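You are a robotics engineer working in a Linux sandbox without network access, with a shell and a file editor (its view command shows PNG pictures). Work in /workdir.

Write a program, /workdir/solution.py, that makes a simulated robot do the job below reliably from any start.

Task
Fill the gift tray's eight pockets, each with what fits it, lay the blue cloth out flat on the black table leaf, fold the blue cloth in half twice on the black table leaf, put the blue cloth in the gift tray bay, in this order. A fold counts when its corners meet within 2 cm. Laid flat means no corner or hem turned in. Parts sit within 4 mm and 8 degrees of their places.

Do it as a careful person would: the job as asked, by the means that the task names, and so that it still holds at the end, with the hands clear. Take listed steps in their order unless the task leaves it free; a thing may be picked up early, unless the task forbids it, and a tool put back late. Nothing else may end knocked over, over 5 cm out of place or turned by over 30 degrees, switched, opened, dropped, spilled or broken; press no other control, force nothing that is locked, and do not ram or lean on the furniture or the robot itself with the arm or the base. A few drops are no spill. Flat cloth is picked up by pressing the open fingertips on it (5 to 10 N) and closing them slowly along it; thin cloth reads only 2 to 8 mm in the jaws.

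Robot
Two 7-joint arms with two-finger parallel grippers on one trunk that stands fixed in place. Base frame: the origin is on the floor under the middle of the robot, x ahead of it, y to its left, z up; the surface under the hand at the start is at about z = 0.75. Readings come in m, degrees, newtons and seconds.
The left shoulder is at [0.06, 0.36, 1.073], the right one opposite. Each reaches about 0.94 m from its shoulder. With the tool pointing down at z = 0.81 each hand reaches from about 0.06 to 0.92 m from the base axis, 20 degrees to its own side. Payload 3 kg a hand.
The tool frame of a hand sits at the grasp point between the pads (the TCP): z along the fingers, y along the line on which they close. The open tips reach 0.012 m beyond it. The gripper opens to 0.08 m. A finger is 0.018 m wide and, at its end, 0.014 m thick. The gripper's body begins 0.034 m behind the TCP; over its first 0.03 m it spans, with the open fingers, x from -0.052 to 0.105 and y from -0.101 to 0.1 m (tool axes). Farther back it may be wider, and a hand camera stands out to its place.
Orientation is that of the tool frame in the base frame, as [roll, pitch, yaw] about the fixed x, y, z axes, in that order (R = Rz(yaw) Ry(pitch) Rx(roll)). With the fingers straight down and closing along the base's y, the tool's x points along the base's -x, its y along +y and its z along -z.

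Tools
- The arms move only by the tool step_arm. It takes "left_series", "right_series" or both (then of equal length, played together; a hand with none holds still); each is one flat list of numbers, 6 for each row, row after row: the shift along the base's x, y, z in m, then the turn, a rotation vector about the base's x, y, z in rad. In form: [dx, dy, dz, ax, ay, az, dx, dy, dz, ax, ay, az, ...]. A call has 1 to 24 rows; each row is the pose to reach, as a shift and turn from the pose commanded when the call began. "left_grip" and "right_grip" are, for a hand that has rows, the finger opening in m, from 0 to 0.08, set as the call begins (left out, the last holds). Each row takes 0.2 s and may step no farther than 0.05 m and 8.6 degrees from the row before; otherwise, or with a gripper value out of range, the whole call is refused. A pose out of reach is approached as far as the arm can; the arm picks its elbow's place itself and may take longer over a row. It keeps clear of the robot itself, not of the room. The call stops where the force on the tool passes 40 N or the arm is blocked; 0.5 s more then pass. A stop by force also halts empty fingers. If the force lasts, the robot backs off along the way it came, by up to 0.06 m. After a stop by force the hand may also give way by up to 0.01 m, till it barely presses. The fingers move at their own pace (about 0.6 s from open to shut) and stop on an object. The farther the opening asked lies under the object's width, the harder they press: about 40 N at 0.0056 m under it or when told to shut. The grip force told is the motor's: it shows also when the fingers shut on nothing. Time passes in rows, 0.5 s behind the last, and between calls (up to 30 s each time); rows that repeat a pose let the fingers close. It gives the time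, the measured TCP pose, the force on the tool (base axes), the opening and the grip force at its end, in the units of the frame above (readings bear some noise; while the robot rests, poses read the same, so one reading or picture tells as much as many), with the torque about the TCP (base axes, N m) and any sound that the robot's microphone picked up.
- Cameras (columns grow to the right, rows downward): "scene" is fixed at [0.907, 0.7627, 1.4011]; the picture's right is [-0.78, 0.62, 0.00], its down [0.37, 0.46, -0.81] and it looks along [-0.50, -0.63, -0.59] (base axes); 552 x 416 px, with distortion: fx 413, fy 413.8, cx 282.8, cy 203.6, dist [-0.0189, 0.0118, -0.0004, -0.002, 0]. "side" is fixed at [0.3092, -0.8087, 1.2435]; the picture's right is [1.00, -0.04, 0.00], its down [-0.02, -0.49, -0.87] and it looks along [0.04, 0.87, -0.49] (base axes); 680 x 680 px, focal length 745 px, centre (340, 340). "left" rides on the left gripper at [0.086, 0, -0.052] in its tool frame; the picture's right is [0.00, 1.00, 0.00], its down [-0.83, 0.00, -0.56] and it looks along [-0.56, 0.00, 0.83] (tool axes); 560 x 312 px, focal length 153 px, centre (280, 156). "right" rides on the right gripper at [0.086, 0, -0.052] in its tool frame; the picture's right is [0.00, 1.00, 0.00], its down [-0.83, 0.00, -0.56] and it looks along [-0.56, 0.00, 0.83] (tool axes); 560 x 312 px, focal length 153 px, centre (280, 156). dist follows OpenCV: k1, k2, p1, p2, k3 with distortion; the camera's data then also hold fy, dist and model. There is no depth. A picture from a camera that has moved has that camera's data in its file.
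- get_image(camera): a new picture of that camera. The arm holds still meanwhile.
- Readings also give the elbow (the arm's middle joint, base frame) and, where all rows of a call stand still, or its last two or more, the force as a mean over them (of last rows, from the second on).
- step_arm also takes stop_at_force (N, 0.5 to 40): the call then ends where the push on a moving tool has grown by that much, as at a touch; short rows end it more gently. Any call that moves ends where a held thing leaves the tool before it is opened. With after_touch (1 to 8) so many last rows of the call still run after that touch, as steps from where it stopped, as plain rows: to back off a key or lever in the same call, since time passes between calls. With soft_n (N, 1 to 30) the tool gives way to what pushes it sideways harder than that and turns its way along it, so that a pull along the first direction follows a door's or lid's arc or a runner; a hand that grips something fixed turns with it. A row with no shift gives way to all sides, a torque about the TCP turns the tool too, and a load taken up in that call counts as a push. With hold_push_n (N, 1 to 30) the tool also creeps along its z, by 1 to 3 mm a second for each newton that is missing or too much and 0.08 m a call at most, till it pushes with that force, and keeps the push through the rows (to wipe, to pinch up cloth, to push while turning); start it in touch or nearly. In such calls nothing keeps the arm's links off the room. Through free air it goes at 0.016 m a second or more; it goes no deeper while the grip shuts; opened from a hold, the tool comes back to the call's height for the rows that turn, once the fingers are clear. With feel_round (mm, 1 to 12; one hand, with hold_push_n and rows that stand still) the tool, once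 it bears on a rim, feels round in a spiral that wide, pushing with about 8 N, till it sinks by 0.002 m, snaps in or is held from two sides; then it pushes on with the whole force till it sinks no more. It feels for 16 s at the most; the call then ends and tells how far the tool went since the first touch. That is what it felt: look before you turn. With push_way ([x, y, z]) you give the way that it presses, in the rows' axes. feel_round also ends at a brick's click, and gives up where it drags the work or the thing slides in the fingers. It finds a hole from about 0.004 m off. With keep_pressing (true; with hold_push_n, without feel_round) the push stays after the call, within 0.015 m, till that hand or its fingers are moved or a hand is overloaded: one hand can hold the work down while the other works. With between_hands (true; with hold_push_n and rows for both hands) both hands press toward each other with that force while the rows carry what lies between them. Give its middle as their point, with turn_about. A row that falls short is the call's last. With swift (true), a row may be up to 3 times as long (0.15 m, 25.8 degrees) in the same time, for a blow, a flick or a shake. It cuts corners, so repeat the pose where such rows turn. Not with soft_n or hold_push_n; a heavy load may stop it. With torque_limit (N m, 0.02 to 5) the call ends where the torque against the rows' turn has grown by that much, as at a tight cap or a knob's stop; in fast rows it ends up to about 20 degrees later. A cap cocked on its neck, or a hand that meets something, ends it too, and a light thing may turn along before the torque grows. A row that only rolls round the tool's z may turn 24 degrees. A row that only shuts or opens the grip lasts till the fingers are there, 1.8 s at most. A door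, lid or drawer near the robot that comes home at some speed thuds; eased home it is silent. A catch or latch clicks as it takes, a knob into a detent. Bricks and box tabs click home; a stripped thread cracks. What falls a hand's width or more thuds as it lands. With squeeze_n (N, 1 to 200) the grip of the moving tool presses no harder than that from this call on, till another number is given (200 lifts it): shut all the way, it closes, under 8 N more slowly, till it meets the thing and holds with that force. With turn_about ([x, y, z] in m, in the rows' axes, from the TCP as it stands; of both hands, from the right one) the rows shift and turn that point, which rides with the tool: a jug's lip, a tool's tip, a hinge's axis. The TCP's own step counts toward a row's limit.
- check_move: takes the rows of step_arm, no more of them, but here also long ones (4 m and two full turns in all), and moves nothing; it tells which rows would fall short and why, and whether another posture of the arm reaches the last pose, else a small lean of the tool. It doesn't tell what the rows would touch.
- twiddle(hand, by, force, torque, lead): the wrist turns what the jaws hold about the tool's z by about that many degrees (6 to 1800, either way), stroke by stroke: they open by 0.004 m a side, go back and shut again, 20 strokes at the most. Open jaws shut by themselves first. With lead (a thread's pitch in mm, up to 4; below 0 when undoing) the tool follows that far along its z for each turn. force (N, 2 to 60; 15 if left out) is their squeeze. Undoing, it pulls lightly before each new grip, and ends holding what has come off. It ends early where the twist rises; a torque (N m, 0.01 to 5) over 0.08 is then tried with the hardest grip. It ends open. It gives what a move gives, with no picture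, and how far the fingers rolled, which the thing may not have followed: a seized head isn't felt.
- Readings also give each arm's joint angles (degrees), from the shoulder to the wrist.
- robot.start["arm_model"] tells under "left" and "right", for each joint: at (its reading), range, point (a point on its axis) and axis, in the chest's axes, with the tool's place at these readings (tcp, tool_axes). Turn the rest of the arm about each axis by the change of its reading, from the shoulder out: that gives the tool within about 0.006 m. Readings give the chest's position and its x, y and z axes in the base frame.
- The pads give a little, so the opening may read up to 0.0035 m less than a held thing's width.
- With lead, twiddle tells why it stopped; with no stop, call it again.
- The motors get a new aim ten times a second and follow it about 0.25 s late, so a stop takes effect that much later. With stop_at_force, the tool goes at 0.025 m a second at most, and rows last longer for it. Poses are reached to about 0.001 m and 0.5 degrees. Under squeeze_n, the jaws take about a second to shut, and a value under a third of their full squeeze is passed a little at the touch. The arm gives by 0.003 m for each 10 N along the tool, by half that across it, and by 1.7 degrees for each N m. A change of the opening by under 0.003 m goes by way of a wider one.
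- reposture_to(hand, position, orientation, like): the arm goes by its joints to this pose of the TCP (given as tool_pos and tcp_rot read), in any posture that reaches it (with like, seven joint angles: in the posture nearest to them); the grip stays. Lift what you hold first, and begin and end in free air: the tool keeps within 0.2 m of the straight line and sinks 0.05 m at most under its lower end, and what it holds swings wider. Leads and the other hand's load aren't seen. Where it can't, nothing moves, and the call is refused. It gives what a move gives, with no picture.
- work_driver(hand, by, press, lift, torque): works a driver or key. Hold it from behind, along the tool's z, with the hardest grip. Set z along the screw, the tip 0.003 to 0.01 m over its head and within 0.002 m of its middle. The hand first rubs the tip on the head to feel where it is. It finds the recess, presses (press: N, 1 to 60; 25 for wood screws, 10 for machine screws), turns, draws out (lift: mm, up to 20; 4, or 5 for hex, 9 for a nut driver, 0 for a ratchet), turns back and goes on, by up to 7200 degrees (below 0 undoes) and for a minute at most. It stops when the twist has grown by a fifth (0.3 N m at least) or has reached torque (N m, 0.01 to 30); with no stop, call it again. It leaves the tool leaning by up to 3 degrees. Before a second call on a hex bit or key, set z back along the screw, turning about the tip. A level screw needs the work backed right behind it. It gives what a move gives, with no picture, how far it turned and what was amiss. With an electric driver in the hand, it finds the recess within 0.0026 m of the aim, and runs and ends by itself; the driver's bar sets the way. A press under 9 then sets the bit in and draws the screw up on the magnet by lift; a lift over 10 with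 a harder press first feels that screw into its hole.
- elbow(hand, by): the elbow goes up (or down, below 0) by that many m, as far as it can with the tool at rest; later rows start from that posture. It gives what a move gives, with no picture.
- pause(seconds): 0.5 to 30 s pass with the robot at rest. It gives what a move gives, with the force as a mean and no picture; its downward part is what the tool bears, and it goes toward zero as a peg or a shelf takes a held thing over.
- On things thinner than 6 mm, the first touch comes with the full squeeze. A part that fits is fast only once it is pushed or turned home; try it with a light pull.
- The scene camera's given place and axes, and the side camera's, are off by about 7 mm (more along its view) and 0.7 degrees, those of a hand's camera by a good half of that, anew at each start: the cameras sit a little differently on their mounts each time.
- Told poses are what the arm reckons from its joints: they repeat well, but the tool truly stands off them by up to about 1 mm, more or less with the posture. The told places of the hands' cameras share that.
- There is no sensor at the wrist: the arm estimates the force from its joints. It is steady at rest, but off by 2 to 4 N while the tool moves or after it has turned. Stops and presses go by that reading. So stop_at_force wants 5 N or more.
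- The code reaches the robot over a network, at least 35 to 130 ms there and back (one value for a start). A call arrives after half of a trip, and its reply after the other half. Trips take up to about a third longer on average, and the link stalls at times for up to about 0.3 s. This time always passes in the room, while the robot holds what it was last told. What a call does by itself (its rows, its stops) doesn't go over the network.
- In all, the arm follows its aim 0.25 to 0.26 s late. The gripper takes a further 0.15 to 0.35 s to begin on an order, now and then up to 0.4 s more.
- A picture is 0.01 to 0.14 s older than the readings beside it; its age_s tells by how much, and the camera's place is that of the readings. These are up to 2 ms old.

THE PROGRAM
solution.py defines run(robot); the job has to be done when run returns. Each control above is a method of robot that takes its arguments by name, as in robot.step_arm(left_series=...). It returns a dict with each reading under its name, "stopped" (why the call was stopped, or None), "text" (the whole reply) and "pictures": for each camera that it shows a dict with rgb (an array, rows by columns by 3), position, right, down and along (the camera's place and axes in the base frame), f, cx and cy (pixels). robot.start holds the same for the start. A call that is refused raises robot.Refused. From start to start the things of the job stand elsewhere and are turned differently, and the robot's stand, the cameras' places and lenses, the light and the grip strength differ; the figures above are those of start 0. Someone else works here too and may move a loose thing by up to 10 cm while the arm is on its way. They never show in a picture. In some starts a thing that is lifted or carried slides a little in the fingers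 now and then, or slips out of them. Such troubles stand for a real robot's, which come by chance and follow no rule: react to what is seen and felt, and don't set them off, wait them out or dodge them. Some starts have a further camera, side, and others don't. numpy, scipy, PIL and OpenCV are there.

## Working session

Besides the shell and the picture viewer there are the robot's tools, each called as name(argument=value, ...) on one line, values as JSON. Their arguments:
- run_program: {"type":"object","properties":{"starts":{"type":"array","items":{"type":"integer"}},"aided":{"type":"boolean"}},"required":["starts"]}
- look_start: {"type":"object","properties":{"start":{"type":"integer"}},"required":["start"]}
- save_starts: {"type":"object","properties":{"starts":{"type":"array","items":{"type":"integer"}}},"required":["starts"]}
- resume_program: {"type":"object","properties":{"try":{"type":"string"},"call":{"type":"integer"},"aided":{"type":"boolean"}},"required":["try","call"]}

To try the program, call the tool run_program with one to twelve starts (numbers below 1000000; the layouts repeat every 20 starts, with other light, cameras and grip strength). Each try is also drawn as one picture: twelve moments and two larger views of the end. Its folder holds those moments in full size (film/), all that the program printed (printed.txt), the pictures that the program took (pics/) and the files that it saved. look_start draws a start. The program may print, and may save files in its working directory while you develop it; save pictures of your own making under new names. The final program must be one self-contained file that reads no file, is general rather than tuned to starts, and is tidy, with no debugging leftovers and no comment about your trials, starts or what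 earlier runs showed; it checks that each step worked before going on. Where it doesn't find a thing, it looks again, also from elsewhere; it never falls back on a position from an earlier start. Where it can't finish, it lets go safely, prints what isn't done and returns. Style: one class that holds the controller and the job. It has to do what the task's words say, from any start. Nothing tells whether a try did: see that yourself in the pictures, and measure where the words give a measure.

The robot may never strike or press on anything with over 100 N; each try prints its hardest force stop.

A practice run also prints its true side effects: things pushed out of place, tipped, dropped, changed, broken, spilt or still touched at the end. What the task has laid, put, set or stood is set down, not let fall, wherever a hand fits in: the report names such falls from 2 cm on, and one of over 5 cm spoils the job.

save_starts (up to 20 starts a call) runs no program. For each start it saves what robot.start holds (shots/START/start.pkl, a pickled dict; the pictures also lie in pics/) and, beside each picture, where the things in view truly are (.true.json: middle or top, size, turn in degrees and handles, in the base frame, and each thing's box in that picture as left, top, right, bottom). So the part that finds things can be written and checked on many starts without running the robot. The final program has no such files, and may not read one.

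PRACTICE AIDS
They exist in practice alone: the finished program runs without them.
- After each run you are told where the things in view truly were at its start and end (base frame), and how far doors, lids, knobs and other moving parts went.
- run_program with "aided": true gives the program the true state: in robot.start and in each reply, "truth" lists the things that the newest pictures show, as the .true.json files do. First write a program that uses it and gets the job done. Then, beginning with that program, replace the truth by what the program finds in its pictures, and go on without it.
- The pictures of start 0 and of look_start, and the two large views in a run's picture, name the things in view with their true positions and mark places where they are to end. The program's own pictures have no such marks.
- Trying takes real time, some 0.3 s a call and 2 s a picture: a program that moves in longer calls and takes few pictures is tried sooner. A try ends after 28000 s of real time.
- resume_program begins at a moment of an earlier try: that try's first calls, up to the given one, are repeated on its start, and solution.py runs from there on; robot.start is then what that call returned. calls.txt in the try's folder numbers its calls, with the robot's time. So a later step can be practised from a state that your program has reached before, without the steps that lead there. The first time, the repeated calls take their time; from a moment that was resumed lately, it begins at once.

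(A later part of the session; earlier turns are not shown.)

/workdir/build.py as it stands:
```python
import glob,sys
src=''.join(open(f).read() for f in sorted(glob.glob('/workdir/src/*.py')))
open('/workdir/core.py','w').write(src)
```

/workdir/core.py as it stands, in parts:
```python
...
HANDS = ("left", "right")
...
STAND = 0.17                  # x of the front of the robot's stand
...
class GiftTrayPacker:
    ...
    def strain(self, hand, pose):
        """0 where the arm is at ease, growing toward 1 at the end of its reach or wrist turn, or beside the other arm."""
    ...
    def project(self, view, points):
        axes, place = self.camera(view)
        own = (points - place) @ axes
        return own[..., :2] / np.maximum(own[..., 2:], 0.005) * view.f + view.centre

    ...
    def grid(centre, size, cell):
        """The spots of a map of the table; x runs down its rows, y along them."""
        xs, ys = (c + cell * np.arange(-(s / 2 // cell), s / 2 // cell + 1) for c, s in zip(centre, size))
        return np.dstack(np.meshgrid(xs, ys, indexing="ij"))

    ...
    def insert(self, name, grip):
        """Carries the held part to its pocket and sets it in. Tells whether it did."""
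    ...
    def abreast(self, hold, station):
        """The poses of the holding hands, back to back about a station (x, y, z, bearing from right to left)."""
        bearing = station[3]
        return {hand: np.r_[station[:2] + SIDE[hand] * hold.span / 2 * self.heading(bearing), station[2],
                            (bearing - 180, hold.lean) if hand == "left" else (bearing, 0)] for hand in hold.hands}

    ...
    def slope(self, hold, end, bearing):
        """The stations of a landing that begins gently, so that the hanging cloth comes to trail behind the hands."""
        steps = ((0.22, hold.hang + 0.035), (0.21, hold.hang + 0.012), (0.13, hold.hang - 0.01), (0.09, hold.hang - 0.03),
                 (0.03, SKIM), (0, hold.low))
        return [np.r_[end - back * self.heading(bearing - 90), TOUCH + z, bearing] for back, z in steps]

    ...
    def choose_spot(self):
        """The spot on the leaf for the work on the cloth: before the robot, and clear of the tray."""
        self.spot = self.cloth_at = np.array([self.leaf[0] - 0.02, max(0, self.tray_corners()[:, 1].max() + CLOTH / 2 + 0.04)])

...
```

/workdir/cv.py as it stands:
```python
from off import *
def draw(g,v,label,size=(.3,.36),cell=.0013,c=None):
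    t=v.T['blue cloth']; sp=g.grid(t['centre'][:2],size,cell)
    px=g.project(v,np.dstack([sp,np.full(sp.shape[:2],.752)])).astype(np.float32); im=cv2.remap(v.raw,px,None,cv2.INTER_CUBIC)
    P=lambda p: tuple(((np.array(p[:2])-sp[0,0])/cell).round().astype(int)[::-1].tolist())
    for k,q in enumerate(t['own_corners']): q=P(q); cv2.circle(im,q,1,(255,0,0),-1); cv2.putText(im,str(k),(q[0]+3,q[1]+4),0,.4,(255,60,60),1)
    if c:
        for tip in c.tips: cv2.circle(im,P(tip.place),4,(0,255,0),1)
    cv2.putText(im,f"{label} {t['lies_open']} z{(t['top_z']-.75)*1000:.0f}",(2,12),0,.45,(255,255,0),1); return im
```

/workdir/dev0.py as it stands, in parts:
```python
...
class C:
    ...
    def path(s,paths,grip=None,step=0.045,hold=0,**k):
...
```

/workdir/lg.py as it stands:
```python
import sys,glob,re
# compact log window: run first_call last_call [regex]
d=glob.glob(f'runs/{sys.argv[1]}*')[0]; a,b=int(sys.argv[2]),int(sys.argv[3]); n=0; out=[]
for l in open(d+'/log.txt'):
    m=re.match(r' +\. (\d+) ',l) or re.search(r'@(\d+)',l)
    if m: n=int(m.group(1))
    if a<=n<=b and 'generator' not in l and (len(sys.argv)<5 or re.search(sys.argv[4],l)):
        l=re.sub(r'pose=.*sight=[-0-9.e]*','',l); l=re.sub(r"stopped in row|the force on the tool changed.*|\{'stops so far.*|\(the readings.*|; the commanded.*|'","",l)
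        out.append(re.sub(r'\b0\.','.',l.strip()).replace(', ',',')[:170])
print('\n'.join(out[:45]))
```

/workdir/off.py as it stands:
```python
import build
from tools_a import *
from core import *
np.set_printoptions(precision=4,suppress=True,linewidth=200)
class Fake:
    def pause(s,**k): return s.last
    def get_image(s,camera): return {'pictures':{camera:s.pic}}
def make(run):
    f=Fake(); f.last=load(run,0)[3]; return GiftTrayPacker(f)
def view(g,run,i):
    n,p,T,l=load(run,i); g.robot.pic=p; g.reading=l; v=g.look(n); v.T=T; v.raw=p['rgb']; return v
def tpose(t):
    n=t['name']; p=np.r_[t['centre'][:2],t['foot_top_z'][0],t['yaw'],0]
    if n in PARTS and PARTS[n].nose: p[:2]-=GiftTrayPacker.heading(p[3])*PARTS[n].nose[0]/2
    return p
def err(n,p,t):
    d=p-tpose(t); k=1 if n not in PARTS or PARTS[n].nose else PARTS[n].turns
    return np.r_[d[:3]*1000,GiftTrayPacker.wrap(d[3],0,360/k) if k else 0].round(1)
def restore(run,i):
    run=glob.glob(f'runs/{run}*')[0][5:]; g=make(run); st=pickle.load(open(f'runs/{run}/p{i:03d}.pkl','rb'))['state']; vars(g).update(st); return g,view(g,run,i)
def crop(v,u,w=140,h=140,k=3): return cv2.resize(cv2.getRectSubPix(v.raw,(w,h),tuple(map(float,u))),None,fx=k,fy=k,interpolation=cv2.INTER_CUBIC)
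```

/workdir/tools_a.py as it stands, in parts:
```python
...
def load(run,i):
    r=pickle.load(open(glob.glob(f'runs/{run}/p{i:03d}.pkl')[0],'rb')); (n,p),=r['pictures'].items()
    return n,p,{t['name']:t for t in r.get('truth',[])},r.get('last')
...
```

```bash
cd /workdir && python3 - <<'EOF'
import pickle,numpy as np
rows=pickle.load(open('tmp/seat3.pkl','rb'))
for n in dict.fromkeys(r[0] for r in rows):
    R=np.array([r[3:6] for r in rows if r[0]==n and r[1]]); print(n,len(R),*[np.percentile(R[:,k],[0,5,50,95,100]).round(2).tolist() for k in (0,2)])
for r in rows:
    if not r[1] and r[3]>.4: print(*r)
EOF
grep -n "def solids" -A8 src/*.py | cut -d- -f3- ; grep -n "def shade" -A10 src/*.py | cut -d- -f3-; python3 lg.py 098_start125 0 2000 'survey|inspect|close_on|push_into' | cut -c1-150 | sed -n 18,50p
```

```text
gel pot 95 [0.64, 0.7, 0.94, 1.0, 1.0] [0.0, 0.0, 0.0, 0.0, 0.0]
pad pot 117 [0.66, 0.81, 1.0, 1.0, 1.0] [0.0, 0.0, 0.0, 0.0, 0.0]
screw vial 103 [0.58, 0.69, 0.83, 1.0, 1.0] [0.18, 0.3, 0.53, 0.8, 0.85]
mini driver 90 [0.0, 0.79, 0.96, 1.0, 1.0] [0.0, 0.0, 0.0, 0.0, 0.01]
wax cube 108 [0.0, 0.83, 0.96, 1.0, 1.0] [0.0, 0.0, 0.0, 0.0, 0.0]
lens brush 90 [0.53, 0.91, 1.0, 1.0, 1.0] [0.0, 0.0, 0.0, 0.0, 0.01]
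hook box 89 [0.0, 0.73, 0.93, 1.0, 1.0] [0.0, 0.0, 0.0, 0.0, 0.0]
cleaner bottle 89 [0.78, 0.85, 0.91, 1.0, 1.0] [0.0, 0.0, 0.0, 0.0, 0.05]
cleaner bottle False False 0.85 0.0 0.0 0 061_start83 102 [-82.0, 353.0, -4.0]
cleaner bottle False False 0.81 0.0 0.0 0 061_start83 103 [-82.0, 353.0, -4.0]
cleaner bottle False False 0.81 0.0 0.0 0 061_start83 104 [-82.0, 353.0, -4.0]
gel pot False False 0.42 0.84 0.0 0 061_start83 307 [-4.0, -2.0, 0.0]
cleaner bottle False False 0.83 0.41 0.0 0 061_start83 307 [-6.0, -1.0, -3.0]
lens brush False True 0.53 0.81 0.029 0 061_start83 307 [-6.0, -1.0, 0.0]
screw vial False False 0.46 0.83 0.571 0.48 061_start85 92 [-3.0, -5.0, -3.0]
screw vial False True 0.7 0.9 0.883 0.63 061_start85 93 [-3.0, -4.0, -3.0]
gel pot False False 0.56 0.0 0.0 0 061_start86 75 [-50.0, 162.0, 0.0]
gel pot False False 0.8 0.0 0.0 0 061_start86 76 [-50.0, 161.0, 0.0]
mini driver False False 0.74 0.0 0.0 0 061_start87 18 [33.0, 228.0, -4.0]
mini driver False False 0.61 0.0 0.0 0 061_start87 19 [33.0, 228.0, -4.0]
mini driver False False 0.62 0.0 0.0 0 061_start87 20 [33.0, 228.0, -4.0]
mini driver False False 0.74 0.0 0.0 0 061_start87 28 [17.0, 138.0, 0.0]
mini driver False False 0.84 0.0 0.0 0 061_start87 29 [17.0, 138.0, 0.0]
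mini driver False False 0.7 0.0 0.0 0 061_start87 30 [17.0, 138.0, 0.0]
mini driver False True 0.76 0.68 0.109 0 061_start90 24 [-14.0, -2.0, 0.0]
lens brush False False 0.48 0.76 0.147 0 061_start90 33 [-12.0, -1.0, 0.0]
cleaner bottle False False 0.7 0.0 0.0 0 061_start90 74 [-24.0, 159.0, 0.0]
cleaner bottle False False 0.65 0.0 0.0 0 061_start90 75 [-20.0, 159.0, 0.0]
cleaner bottle False False 0.67 0.0 0.0 0 061_start90 76 [-20.0, 160.0, 0.0]
wax cube False True 0.53 0.56 0.18 0 061_start90 86 [-7.0, -1.0, 0.0]
lens brush False True 0.54 0.81 0.046 0 061_start90 86 [-7.0, -1.0, 0.0]
cleaner bottle False True 0.89 0.73 0.0 0 061_start90 86 [-7.0, -2.0, 0.0]
gel pot False False 0.46 0.81 0.0 0 061_start90 86 [-6.0, -3.0, 0.0]
hook box False True 0.61 0.74 0.146 0.42 061_start90 86 [-6.0, -2.0, 0.0]
mini driver False True 0.91 0.71 0.0 0 061_start90 86 [-6.0, -1.0, 0.0]
wax cube False True 0.7 0.62 0.116 0 061_start90 118 [-5.0, -1.0, 0.0]
mini driver False True 0.74 0.72 0.107 0 061_start91 21 [-11.0, -0.0, 0.0]
lens brush False False 0.5 0.77 0.133 0 061_start91 30 [-11.0, -0.0, 0.0]
hook box False True 0.84 0.69 0.0 0.62 061_start91 35 [-6.0, -0.0, 0.0]
cleaner bottle False True 0.93 0.72 0.0 0 061_start91 122 [-7.0, 0.0, 0.0]
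screw vial False False 0.43 0.65 0.477 0.64 061_start91 123 [-8.0, 0.0, 0.0]
cleaner bottle False True 0.9 0.75 0.0 0 061_start91 123 [-7.0, 0.0, 0.0]
mini driver False True 0.68 0.74 0.092 0 061_start91 123 [-6.0, 0.0, 0.0]
lens brush False True 0.56 0.8 0.031 0 061_start91 123 [-6.0, -0.0, 0.0]
gel pot False True 0.57 0.78 0.0 0 061_start91 123 [-6.0, -1.0, 0.0]
hook box False True 0.6 0.69 0.0 0.41 061_start91 123 [-7.0, 1.0, 0.0]
mini driver False True 0.96 0.84 0.0 0 063_start96 21 [4.0, -1.0, 0.0]
lens brush False False 0.8 0.0 0.0 0 063_start98 23 [1.0, 85.0, 0.0]
lens brush False False 0.85 0.0 0.0 0 063_start98 24 [1.0, 85.0, 0.0]
lens brush False False 0.43 0.0 0.0 0 063_start98 25 [1.0, 85.0, 0.0]
lens brush False True 0.68 0.75 0.0 0 063_start98 92 [4.0, -1.0, 0.0]
hook box False False 0.49 0.13 0.091 0.53 093_start105 49 [-5.0, 16.0, 5.0]
hook box False False 0.47 0.05 0.051 0.54 093_start105 50 [-5.0, 16.0, 5.0]
hook box False True 0.53 0.14 0.082 0.65 093_start105 51 [-5.0, 16.0, 5.0]
hook box False False 0.47 0.1 0.056 0.54 093_start105 87 [-5.0, 16.0, 5.0]
hook box False False 0.46 0.12 0.047 0.41 093_start105 88 [-5.0, 15.0, 5.0]
hook box False True 0.51 0.1 0.057 0.61 093_start105 89 [-5.0, 16.0, 5.0]
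hook box False False 0.42 0.05 0.021 0.52 093_start105 162 [-4.0, 14.0, 1.0]
hook box False True 0.53 0.31 0.092 0.47 093_start105 163 [-4.0, 14.0, 1.0]
pad pot False False 0.53 0.0 0.0 0 093_start115 67 [4.0, 560.0, -4.0]
pad pot False False 0.44 0.0 0.0 0 093_start115 68 [4.0, 560.0, -4.0]
pad pot False False 0.55 0.0 0.0 0 093_start115 69 [4.0, 560.0, -4.0]
gel pot False False 0.44 0.0 0.0 0 093_start116 77 [-34.0, 269.0, -4.0]
gel pot False False 0.55 0.0 0.0 0 093_start116 78 [-34.0, 269.0, -4.0]
hook box False False 0.43 0.0 0.0 0.41 093_start117 42 [144.0, 592.0, -4.0]
hook box False False 0.76 0.0 0.0 0.45 093_start117 43 [144.0, 592.0, -4.0]
gel pot False False 0.48 0.0 0.0 0 093_start117 77 [-36.0, 167.0, 0.0]
gel pot False False 0.45 0.0 0.0 0 093_start117 78 [-36.0, 167.0, 0.0]
gel pot False False 0.48 0.0 0.0 0 093_start117 79 [-36.0, 166.0, 0.0]
src/d_see.py:95:    def solids(self, name, pose):
        pieces = [self.body(name)] + ([self.nose(name)] if PARTS[name].nose else [])
        return [self.to_base(pose, piece) for piece in pieces]

    @staticmethod
    def along(corners, spacing):
        """Evenly spaced points on a closed polygon, and the polygon's direction at each."""
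        sides = np.roll(corners, -1, 0) - corners
        lengths = np.linalg.norm(sides, axis=1)
src/d_see.py:27:    def shade(self, view, solids=()):
        """The pixels that the gripper or one of the convex solids covers."""
        place, turn = view.tool
        finger = np.r_[self.box((-0.011, 0.011), (0, 0.015), (TIP,)), self.box((-0.012, 0.012), (0, 0.03), (-0.04,))]
        gripper = [(finger + [0, view.gap / 2, 0]) * [1, side, 1] for side in (-1, 1)]
        gripper.append(self.box((-0.03, 0.03), (-0.11, 0.11), (-0.036, -0.06)))
        mask = np.zeros(view.rgb.shape[:2], np.uint8)
        for solid in [turn.apply(piece) + place for piece in gripper] + list(solids):
            cv2.fillConvexPoly(mask, cv2.convexHull(self.project(view, solid).round().astype(np.int32)), 1)
        return cv2.dilate(mask, np.ones((5, 5), np.uint8))

inspect (screw vial,right,15.82) -> ([.5331,.1795,.75,.0,.0],v52) @191
close_on (screw vial,[.5331,.1793,.75,.0,.0],{hand=right,turn=15,lean=0,width=.022,cost=.0125,seat=345,spot=[.372,-.06],}) -> True @200
survey (1) -> None @230
inspect (screw vial,right,15) -> None @233
survey (2) -> None @239
inspect (screw vial,right,15) -> None @242
survey (3) -> None @248
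inspect (screw vial,right,15) -> None @255
survey (4) -> None @261
inspect (screw vial,right,15) -> None @264
survey (5) -> None @270
inspect (screw vial,right,15) -> None @273
inspect (pad pot,right,15) -> ([.3483,.2897,.75,.0,.0],v87) @275
close_on (pad pot,[.3484,.2897,.75,.0,.0],{hand=right,turn=15,lean=0,width=.031,cost=.0125,seat=345,spot=None,}) -> True @282
survey (6) -> None @305
inspect (pad pot,right,15) -> ([.4343,-.1674,.75,.0,.0],v98) @308
close_on (pad pot,[.435,-.1674,.7558,.0,.0],{hand=right,turn=15,lean=0,width=.031,cost=8.758,seat=345,spot=None,}) -> True @315
inspect (pad pot,right,15) -> ([.4343,-.1676,.75,.0,.0],v102) @325
close_on (pad pot,[.4351,-.1676,.7555,.0,.0],{hand=right,turn=0,lean=0,width=.031,cost=11.08,seat=0,spot=[.524,.18],}) -> True @334
inspect (pad pot,right,15.31) -> ([.5263,.18,.75,.0,.0],v107) @344
close_on (pad pot,[.5262,.1799,.75,.0,.0],{hand=right,turn=15,lean=0,width=.031,cost=.0125,seat=345,spot=[.376,-.064],}) -> True @353
inspect (gel pot,left,15) -> ([.4317,.3228,.75,.0,.0],v115) @380
close_on (gel pot,[.4317,.323,.75,.0,.0],{hand=left,turn=15,lean=0,width=.04,cost=1.212,seat=None,spot=[.528,.18],}) -> True @389
inspect (gel pot,right,15.23) -> ([.5295,.1806,.75,.0,.0],v119) @399
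close_on (gel pot,[.5294,.1807,.75,.0,.0],{hand=right,turn=15,lean=0,width=.04,cost=.0125,seat=255,spot=[.388,.292],}) -> True @408
inspect (cleaner bottle,right,60) -> ([.4264,.1826,.75,240.1703,.0],v125) @420
close_on (cleaner bottle,[.4266,.1829,.75,239.963,.0],{hand=right,turn=180,lean=0,width=.026,cost=.1004,seat=0,spot=None,}) -> True @427
survey (7) -> None @460
```

```bash
cd /workdir && grep -n "def survey" -A26 src/e_find.py | cut -d- -f2- ; grep STOP runs/098_start125/log.txt | grep -v stop_at_force | cut -c1-200 | head; python3 lg.py 098_start125 460 3000 'inspect|close_on|push_into' | cut -c1-110 | head -40
```

```text
135:    def survey(self, attempt=0):
        """Looks over the whole leaf with both hands and notes where each part seems to be."""
        x, height = self.leaf[0] + (0, 0.06, -0.06)[attempt % 3], (0.34, 0.3, 0.38)[attempt % 3]
        best = dict.fromkeys(PARTS, (None, 0.3))
        for ys in ((0.16, -0.36), (0.44, -0.1)):
            self.travel({hand: self.lookout(hand, (x, y + self.leaf[1]), height) for hand, y in zip(HANDS, ys)}, grip=0.08)
            for view, name in product([self.look(hand) for hand in HANDS], PARTS):
                found = self.spot_part(name, view, (self.leaf[0] + 0.04, view.place[1]), (0.46, 0.48), wary=True)
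                best[name] = max(best[name], found, key=lambda candidate: candidate[1])
        self.seen = {name: pose for name, (pose, _) in best.items() if pose is not None}

inspect (cleaner bottle,right,-15) -> ([.4943,-.2246,.75,165.0489,.0],v136) @463
close_on (cleaner bottle,[.4972,-.2254,.75,165.1823,.0],{hand=right,turn=180,lean=0,width=.026,cost=5.482,seat
inspect (cleaner bottle,right,90) -> ([.494,-.2241,.75,165.0544,.0],v138) @470
close_on (cleaner bottle,[.4938,-.2242,.75,165.1021,.0],{hand=right,turn=0,lean=0,width=.026,cost=12.41,seat=0
inspect (cleaner bottle,left,-15) -> ([.4935,-.2264,.75,165.0414,.0],v144) @486
close_on (cleaner bottle,[.4954,-.2261,.7531,164.8491,2.1712],{hand=left,turn=180,lean=0,width=.026,cost=11.98
inspect (cleaner bottle,left,-14.73) -> ([.3865,.1763,.75,165.3244,.0],v148) @501
close_on (cleaner bottle,[.3864,.1764,.75,165.3891,.0],{hand=left,turn=180,lean=0,width=.026,cost=1.287,seat=N
inspect (cleaner bottle,right,-14.73) -> ([.4975,.1812,.75,165.544,.0],v152) @517
close_on (cleaner bottle,[.4978,.1812,.75,165.3755,.0],{hand=right,turn=180,lean=0,width=.026,cost=1.686,seat=
inspect (cleaner bottle,right,-15) -> ([.4942,-.2241,.75,165.7666,.0],v164) @563
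close_on (cleaner bottle,[.4974,-.225,.75,165.5461,.0],{hand=right,turn=180,lean=0,width=.026,cost=7.465,seat=
inspect (cleaner bottle,right,90) -> ([.494,-.2242,.75,165.4046,.0],v167) @572
close_on (cleaner bottle,[.4943,-.2242,.75,165.3211,.0],{hand=right,turn=0,lean=8,width=.026,cost=16.33,seat=0
inspect (screw vial,right,15) -> None @600
inspect (screw vial,right,15) -> ([.441,-.3476,.75,.0,.0],v184) @610
inspect (screw vial,right,60) -> ([.4408,-.3479,.75,.0,.0],v187) @616
inspect (screw vial,right,90) -> None @629
inspect (screw vial,left,15) -> ([.6514,.4996,.75,.0,.0],v201) @643
inspect (screw vial,left,0) -> ([.6516,.4937,.75,.0,.0],v204) @649
inspect (screw vial,right,-30) -> None @666
inspect (screw vial,right,90) -> None @679
inspect (pad pot,right,15) -> ([.4351,-.168,.75,.0,.0],v221) @681
close_on (pad pot,[.4357,-.1676,.7558,.0,.0],{hand=right,turn=45,lean=0,width=.031,cost=1.721,seat=315,spot=[.
inspect (pad pot,right,0) -> ([.4359,-.1672,.75,.0,.0],v224) @690
inspect (pad pot,right,90) -> ([.4364,-.1673,.75,.0,.0],v231) @703
close_on (pad pot,[.4363,-.1675,.755,.0,.0],{hand=right,turn=165,lean=0,width=.031,cost=16.66,seat=195,spot=[.
inspect (pad pot,right,90) -> ([.4363,-.1671,.75,.0,.0],v235) @716
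close_on (pad pot,[.4362,-.1671,.7553,.0,.0],{hand=right,turn=330,lean=8,width=.031,cost=18.12,seat=30,spot=[.
inspect (pad pot,right,90) -> ([.3899,.1752,.75,.0,.0],v240) @734
close_on (pad pot,[.3899,.1755,.75,.0,.0],{hand=right,turn=90,lean=8,width=.031,cost=1.575,seat=270,spot=[.48,
inspect (cleaner bottle,right,-15) -> ([.4953,-.2238,.75,165.5516,.0],v248) @761
close_on (cleaner bottle,[.4985,-.2247,.75,165.5189,.0],{hand=right,turn=180,lean=-8,width=.026,cost=8.852,sea
inspect (cleaner bottle,right,90) -> ([.495,-.2235,.75,165.354,.0],v251) @770
close_on (cleaner bottle,[.4948,-.2236,.75,165.3822,.0],{hand=right,turn=0,lean=0,width=.026,cost=17.24,seat=0
inspect (cleaner bottle,right,-15) -> ([.4941,-.2237,.75,164.9229,.0],v258) @788
close_on (cleaner bottle,[.4946,-.2237,.75,165.2255,.0],{hand=right,turn=180,lean=8,width=.026,cost=11.13,seat
inspect (cleaner bottle,right,90) -> ([.4949,-.2237,.75,165.2673,.0],v261) @797
close_on (cleaner bottle,[.4957,-.2238,.75,165.366,.0],{hand=right,turn=0,lean=-8,width=.026,cost=16.42,seat=0
inspect (screw vial,left,-45) -> None @851
```

```bash
cd /workdir && cat zm.py | head -20; grep -E '^SEE' runs/098_start122/log.txt | tail -32 | sed 's/\b0\././g' | cut -c5-130
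```

```text
import sys
from cv import *
ims=[]
for a in sys.argv[2:]:
    run,ids=a.split(':')
    if run=='l': run=sorted(glob.glob('runs/*'))[-1][5:]
    for i in eval(f'np.r_[{ids.replace("-",":")}]'):
        g,v=restore(run,i); ims.append(cv2.resize(draw(g,v,f'{run[-2:]}:{i}',(.31,.31),.0009),(280,280),interpolation=cv2.INTER_AREA))
grid(ims,int(sys.argv[1]))
110 ? @611 .97 .96 [247,250] .97 z13 [241,237,220,222] [343,306] 2:.7 1:.5 0:.8
111 ? @619 .95 .94 [246,251] .95 z13 [245,231,222,217] [343,302] 2:.9 1:.8 0:.9
112 ? @628 .96 .94 [248,248] .96 z14 [239,237,223,218] [342,305] 2:.3 1:.7 0:.7
113 ? @636 .97 .95 [247,249] .97 z14 [237,238,220,225] [342,306] 2:1.0 1:.6 0:1.0
114 ? @645 .96 .95 [246,250] .96 z14 [244,234,223,216] [341,307] 1:.6 0:.9 2:1.5
115 ? @654 .97 .96 [248,249] .97 z14 [244,235,223,224] [344,309] 1:.5 0:.7 -:5.0 2:.8
116 ? @664 .98 .96 [248,252] .96 z14 [239,239,222,225] [344,309] 0:1.3 -:4.5 2:.4 1:.5
117 ? @672 .84 .83 [232,253] .89 z14 [240,181,221,213] [310,295] 0:1.3 2:.8 1:.2
119 ? @702 .98 .96 [248,249] .97 z14 [239,237,223,225] [344,309] 2:1.0 1:.6 0:.8
120 ? @712 .98 .96 [247,250] .97 z14 [244,234,225,220] [342,309] 1:.9 0:1.2 -:4.5 2:.6
121 ? @721 .97 .97 [249,250] .97 z14 [242,235,223,224] [343,309] 1:.7 0:1.5 -:4.5 2:1.1
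122 ? @731 .97 .96 [248,250] .97 z14 [238,239,222,225] [344,308] 0:.9 2:.9 1:.9
123 ? @741 .97 .96 [248,251] .97 z14 [245,235,225,218] [342,309] 2:.5 1:.9 0:1.0
124 ? @749 .98 .96 [249,249] .96 z14 [240,238,224,220] [344,306] 2:.8 1:.9 0:1.1
125 ? @759 .97 .96 [248,250] .97 z14 [235,240,221,227] [343,308] 0:.7 -:4.0 2:.5 1:.5
126 ? @767 .83 .83 [231,252] .89 z14 [240,181,222,213] [311,294] 0:1.4 2:1.4 1:.5
128 ? @797 .97 .96 [248,250] .97 z14 [241,237,224,220] [341,309] 2:1.0 1:1.2 0:1.7 -:4.2
129 ? @806 .98 .96 [247,251] .97 z14 [244,234,225,220] [342,309] 2:.9 1:.9 0:1.6
130 ? @816 .98 .96 [249,249] .97 z14 [239,239,221,225] [342,310] 0:1.1 -:4.0 2:.9 1:.6
131 ? @825 .81 .81 [215,255] .92 z23 [240,186,223,195] [309,289] 0:1.3 2:.6 1:.8
132 ? @834 .82 .81 [218,255] .92 z20 [244,183,222,200] [312,291] 1:.5 0:.7 2:1.0
133 ? @844 .9 .88 [241,250] .92 z21 [228,240,198,221] [331,294] 1:.8 0:.7 2:.9
134 ? @852 .97 .96 [249,250] .97 z14 [243,237,223,224] [343,311] 2:1.2 1:.7 0:.9
135 ? @861 .83 .82 [246,249] .83 z17 [245,240,225,147] [324,273] 2:.8 1:.7 0:1.4
136 ? @872 .85 .84 [244,250] .86 z19 [243,237,221,166] [329,278] 2:1.0 1:.9 0:1.0
137 ? @895 .84 .83 [243,244] .87 z21 [245,230,211,190] [331,283] 2:4.6 1:.9 0:.6
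138 ? @906 .9 .9 [244,248] .93 z15 [241,235,200,225] [335,299] 2:1.5 1:.6 0:.8
139 ? @914 .95 .95 [247,251] .95 z15 [244,236,219,224] [343,308] 2:1.8 1:.5 0:1.3
140 ? @924 .96 .95 [249,250] .96 z15 [246,236,224,223] [344,311] 1:.5 0:.8 2:.8
141 ? @932 .97 .96 [249,249] .97 z15 [244,238,221,225] [344,311] 1:.7 0:.3 2:1.3
142 ? @942 .97 .96 [248,252] .96 z15 [240,241,220,228] [344,311] 0:.8 2:1.8 1:1.1
143 ? @951 .78 .78 [204,255] .94 z15 [240,198,224,177] [315,280] 0:.8 2:.7 1:.9
```

```bash
cd /workdir && grep -E '^SEE' runs/098_start137/log.txt | tail -12 | sed 's/\b0\././g' | cut -c5-130; python3 zm.py 4 098_start122:110,115,121,141 098_start137:$(grep -E '^SEE' runs/098_start137/log.txt | tail -8 | awk 'NR%2==0{printf "%s,",$2}' | sed 's/,$//')
```

```text
113 ? @723 .92 .93 [247,250] .94 z13 [225,241,235,235] [343,319] 2:1.2 1:.2 0:1.2 3:1.5
114 ? @734 .92 .93 [245,253] .93 z13 [232,239,241,223] [341,319] 1:.0 0:.3 3:2.1 2:1.1
115 ? @745 .95 .94 [246,252] .95 z10 [237,237,234,224] [343,315] 1:.2 0:.3 3:2.0 2:2.5
117 ? @776 .94 .95 [245,250] .97 z12 [232,241,244,231] [340,330] 2:1.1 1:.5 0:3.3 3:2.0
118 ? @786 .94 .94 [243,253] .96 z13 [236,236,242,221] [341,320] 3:1.8 2:1.1 1:.1 0:3.1
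119 ? @798 .96 .95 [247,249] .96 z12 [232,243,239,226] [342,323] 0:2.2 3:1.7 2:1.1 1:.4
120 ? @808 .93 .94 [248,250] .95 z12 [233,243,240,219] [342,318] 0:2.1 3:1.5 2:1.5 1:.2
121 ? @819 .94 .94 [245,251] .96 z11 [237,240,243,222] [343,324] 3:1.4 2:1.3 1:.8 0:2.8
122 ? @830 .94 .94 [249,249] .95 z11 [234,245,241,223] [342,324] 3:2.7 2:2.0 1:.3 0:2.9
123 ? @842 .95 .95 [247,249] .97 z9 [233,245,238,234] [342,330] 2:1.1 1:.4 0:2.4 3:2.0
124 ? @852 .95 .94 [246,250] .96 z11 [237,242,243,225] [342,327] 1:.4 0:2.3 3:1.9 2:1.5
125 ? @862 .97 .96 [249,250] .97 z11 [239,241,235,225] [344,320] 1:.4 0:2.3 3:2.0 2:1.6
```

View /workdir/tmp/a.png

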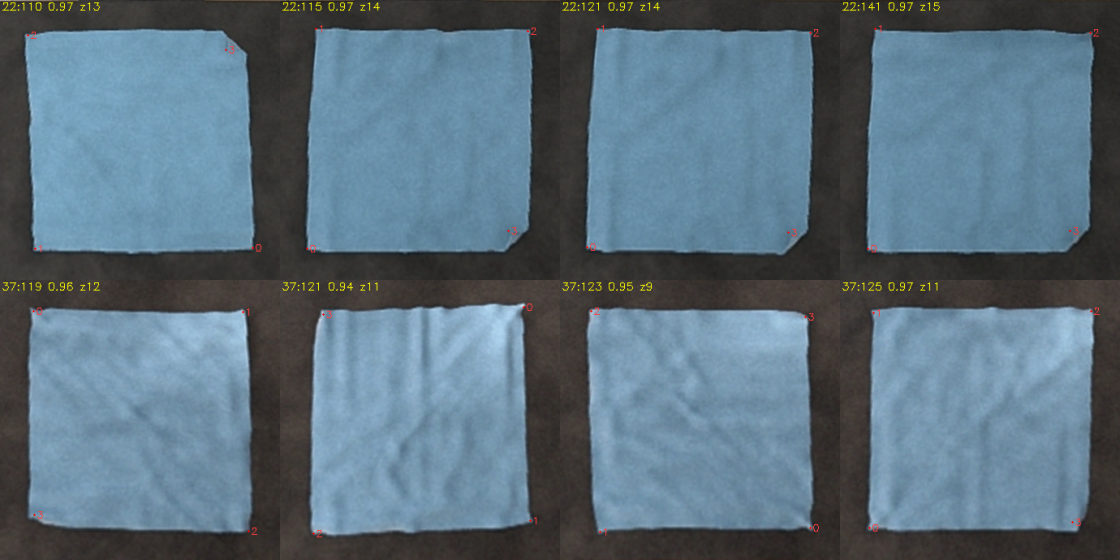

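```bash
cd /workdir && cat > tmp/ear.py <<'EOF'
import sys; sys.path.insert(0,'/workdir')
from off import *
from cv import grid
ims=[]
for run,ids in (('098_start122',(110,115,121,141)),('098_start137',(119,121,123,125))):
    for i in ids:
        g,v=restore(run,i); q=np.array(v.T['blue cloth']['own_corners']); print(run,i,((q[:,2]-.75)*1e3).round())
        ims.append(crop(v,g.project(v,q[3:])[0],40,40,6))
grid(ims,4)
EOF
python3 tmp/ear.py; grep -E '^(SEE|NOTE)' runs/098_start122/log.txt | sed 's/\b0\././g' | cut -c5-110 | awk '/^ ?(hang|fold_again)/{f=1} f' | head -24
```

```text
098_start122 110 [ 1.  3.  6. 13.]
098_start122 115 [ 1.  3.  7. 14.]
098_start122 121 [ 1.  3.  6. 14.]
098_start122 141 [ 1.  1.  6. 15.]
098_start137 119 [8. 5. 1. 0.]
098_start137 121 [9. 5. 1. 0.]
098_start137 123 [7. 6. 1. 1.]
098_start137 125 [7. 5. 1. 1.]
 fold_again
 variant B
 ridge 96 @458 [238] [-119,-112,115,116] [0,-5,-8,-3] [1,3,2,1] 0
 gaps [33, 20]
 pinched 97 @461 [33, 20] [-117,-108,112,116] [-50,-57,-57,-52] [1,3,1,1] 1
 hang 98 @463 [33, 20] [-10,-1,13,11] [-20,-51,-57,-19] [17,41,40,17] 150
100 ? @477 .29 a179 [141,151] .84 z30 [45,13,66,41] [57,59] 0:.8 -:.0 -:.1
101 ? @479 .29 a179 [142,150] .84 z30 [45,13,66,41] [57,59] 0:.9 -:.0 -:.1 -:4.6
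 hem - 0
 held .135 [.0023, .0023] @497
104 ? @515 .24 a148 [117,165] .77 z31 [57,91,123,48] [145,36] -:.0 0:2.8 -:2.2 -:.4
 hem - -
 held .135 [.0023, .0086] @530
106 ? @546 .64 .63 [236,240] .7 z27 [165,166,194,207] [327,91] 2:.1 -:2.9 0:.9 -:.0
 hem 2 -
 held .174 [.0023, .002] @564
108 ? @579 .78 .78 [240,248] .82 z20 [231,231,209,159] [334,239] 0:.3 -:1.8 2:.3 1:.0
 hem 0 1
 held .18 [.002, .002] @596
110 ? @611 .97 .96 [247,250] .97 z13 [241,237,220,222] [343,306] 2:.7 1:.5 0:.8
 quarter
111 ? @619 .95 .94 [246,251] .95 z13 [245,231,222,217] [343,302] 2:.9 1:.8 0:.9
 iron
112 ? @628 .96 .94 [248,248] .96 z14 [239,237,223,218] [342,305] 2:.3 1:.7 0:.7
```

View /workdir/tmp/a.png

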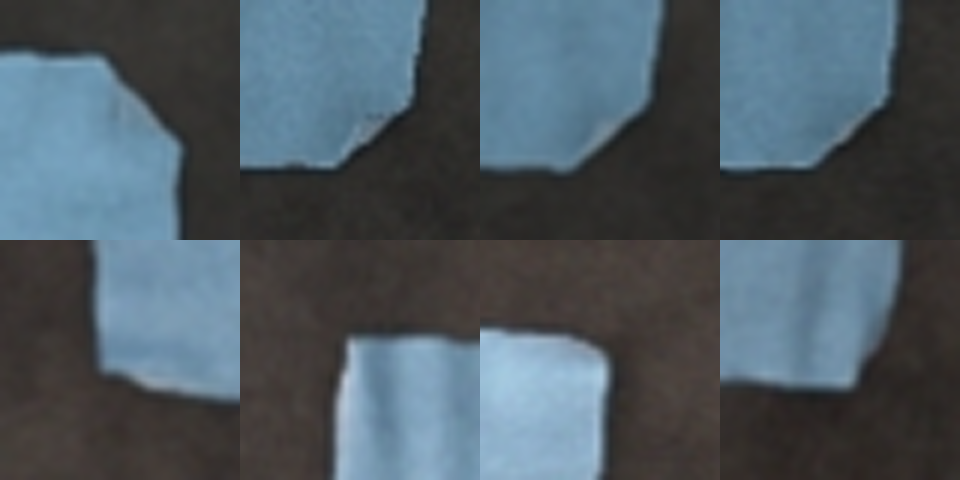

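```bash
cd /workdir && cat > tmp/ears.py <<'EOF'
import glob,re,pickle,numpy as np
for d in sorted(glob.glob('runs/0[5-9]*')):
    try: L=[l.split() for l in open(d+'/log.txt') if l.startswith('SEE')]
    except: continue
    out=[]
    for w in L:
        try: a=float(w[4])
        except: continue
        if a<.93: continue
        r=pickle.load(open(f'{d}/p{int(w[1]):03d}.pkl','rb')); t=[t for t in r['truth'] if t['name']=='blue cloth']
        if not t: continue
        q=np.array(t[0]['own_corners']); D=[np.linalg.norm((q[i]-q[i+2])[:2]) for i in(0,1)]
        k=np.linalg.norm((q-t[0]['centre'])[:,:2],axis=1).argmin()
        out.append(f"{w[3]}{w[2][0]}{k}:{min(D)*1e3:.0f}z{(q[k,2]-.75)*1e3:.0f}" if min(D)<.326 else w[2][0])
    if any(len(o)>1 for o in out) and int(L[-1][3][1:])>200: print(d[5:],' '.join(out)[:170])
EOF
python3 tmp/ears.py | tail -40
```

```text
061_start80 @638?1:313z28 @648?1:316z28 F
061_start88 ? @378?1:326z2 F
093_start100 @510?1:324z17 @518?1:324z16 ? @542?0:325z8 ?
093_start103 F F F F F @603?3:323z10 F F F F F
093_start107 @451?1:276z1 F F F F F @826?3:321z9 @848?3:319z9 @858?3:320z9 @873?3:319z9
093_start116 @702?1:308z14
093_start117 @678?3:315z8
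098_start120 ? F F F F F F F @691F3:325z13 F F F F ? ? F F F F
098_start122 F F F F F @611?3:306z13 @619?3:302z13 @628?3:305z14 @636?3:306z14 @645?3:306z14 @654?3:309z14 @664?3:309z14 @702?3:308z14 @712?3:309z14 @721?3:309z14 @731?3:308z14 @741?3
098_start137 ? F F F F F F @745?3:315z1 ? @786?3:320z0 @798?3:322z0 @808?3:318z1 @819?3:324z0 @830?3:324z0 ? ? @862?3:320z1
```

```bash
cd /workdir && grep -h "no carry" runs/098*/log.txt | cut -c1-150 | head -8; python3 - <<'EOF'
from off import *
for run in sorted(glob.glob('runs/098*')+glob.glob('runs/093*')):
    f=sorted(glob.glob(run+'/p*.pkl'))[-1]; st=pickle.load(open(f,'rb'))['state']
    g=make(run[5:]); vars(g).update(st); g.choose_spot()
    if .44<g.leaf[0]<.6: continue
    h=Record(hands=HANDS,span=.102,lean=-16,hang=.11,low=.008); out=[]
    for y,b in ((-.05,90),(-.08,90),(-.02,110),(0,120)):
        end=np.array([max(g.spot[0]+.06,STAND+.27),g.spot[1]+y]); S=g.slope(h,end,b); S.append(S[0]+[0,0,.03,0])
        out.append([round(float(max(g.strain(k,g.abreast(h,s)[k]) for s in S)),2) for k in HANDS])
    print(run[5:],g.spot.round(3),out)
EOF
```

```text
NOTE no carry @349 [0.0, 0.002] clock: 611.5 left_tool_pos: [0.3951, 0.1892, 1.0319] left_tcp_rot: [179.7, -0.1, 89.7] left_force: [2.4, -1.5, -1.3] l
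NOTE no carry @539 [0.0025, 0.0022] clock: 1087.3 left_tool_pos: [0.2348, 0.0917, 0.9333] left_tcp_rot: [-180.0, 15.8, 89.8] left_force: [0.0, -4.6, -
NOTE no carry @765 [0.0035, 0.002] clock: 1645.2 left_tool_pos: [0.236, 0.0927, 0.9311] left_tcp_rot: [-180.0, 16.0, 89.8] left_force: [1.7, 1.2, 0.7]
NOTE no carry @926 [0.0025, 0.0025] clock: 2052.7 left_tool_pos: [0.2362, 0.0922, 0.9301] left_tcp_rot: [179.9, 16.1, 90.0] left_force: [-1.0, -1.9, -
NOTE no carry @292 [0.002, 0.0031] stopped in row 17 (left hand): the arm was blocked (arm near the other arm); the commanded pose is now the measured
NOTE no carry @295 [0.002, 0.0031] clock: 493.5 left_tool_pos: [0.4202, 0.117, 0.7838] left_tcp_rot: [-180.0, -0.5, 89.9] left_force: [0.1, -1.1, 0.4]
NOTE no carry @320 [0.0024, 0.0024] stopped in row 17 (left hand): the arm was blocked (arm near the other arm); the commanded pose is now the measure
093_start100 [0.396 0.09 ] [[1.0, 0.0], [0.47, 0.0], [0.33, 0.0], [0.0, 0.0]]
093_start107 [0.396 0.   ] [[0.0, 0.13], [0.0, 0.66], [0.0, 0.42], [0.0, 0.21]]
093_start111 [0.592 0.   ] [[0.0, 0.0], [0.0, 0.0], [0.0, 0.0], [0.0, 0.0]]
093_start114 [0.392 0.   ] [[0.0, 0.18], [0.0, 0.71], [0.0, 0.48], [0.0, 0.28]]
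093_start115 [0.396 0.049] [[0.28, 0.0], [0.0, 0.0], [0.0, 0.0], [0.0, 0.0]]
093_start117 [0.352 0.   ] [[0.0, 0.32], [0.0, 0.86], [0.0, 0.66], [0.0, 0.47]]
098_start120 [0.396 0.092] [[1.03, 0.0], [0.5, 0.0], [0.37, 0.0], [0.0, 0.0]]
098_start131 [0.592 0.   ] [[0.0, 0.0], [0.0, 0.0], [0.0, 0.0], [0.0, 0.0]]
098_start137 [0.356 0.   ] [[0.0, 0.32], [0.0, 0.86], [0.0, 0.66], [0.0, 0.47]]
```

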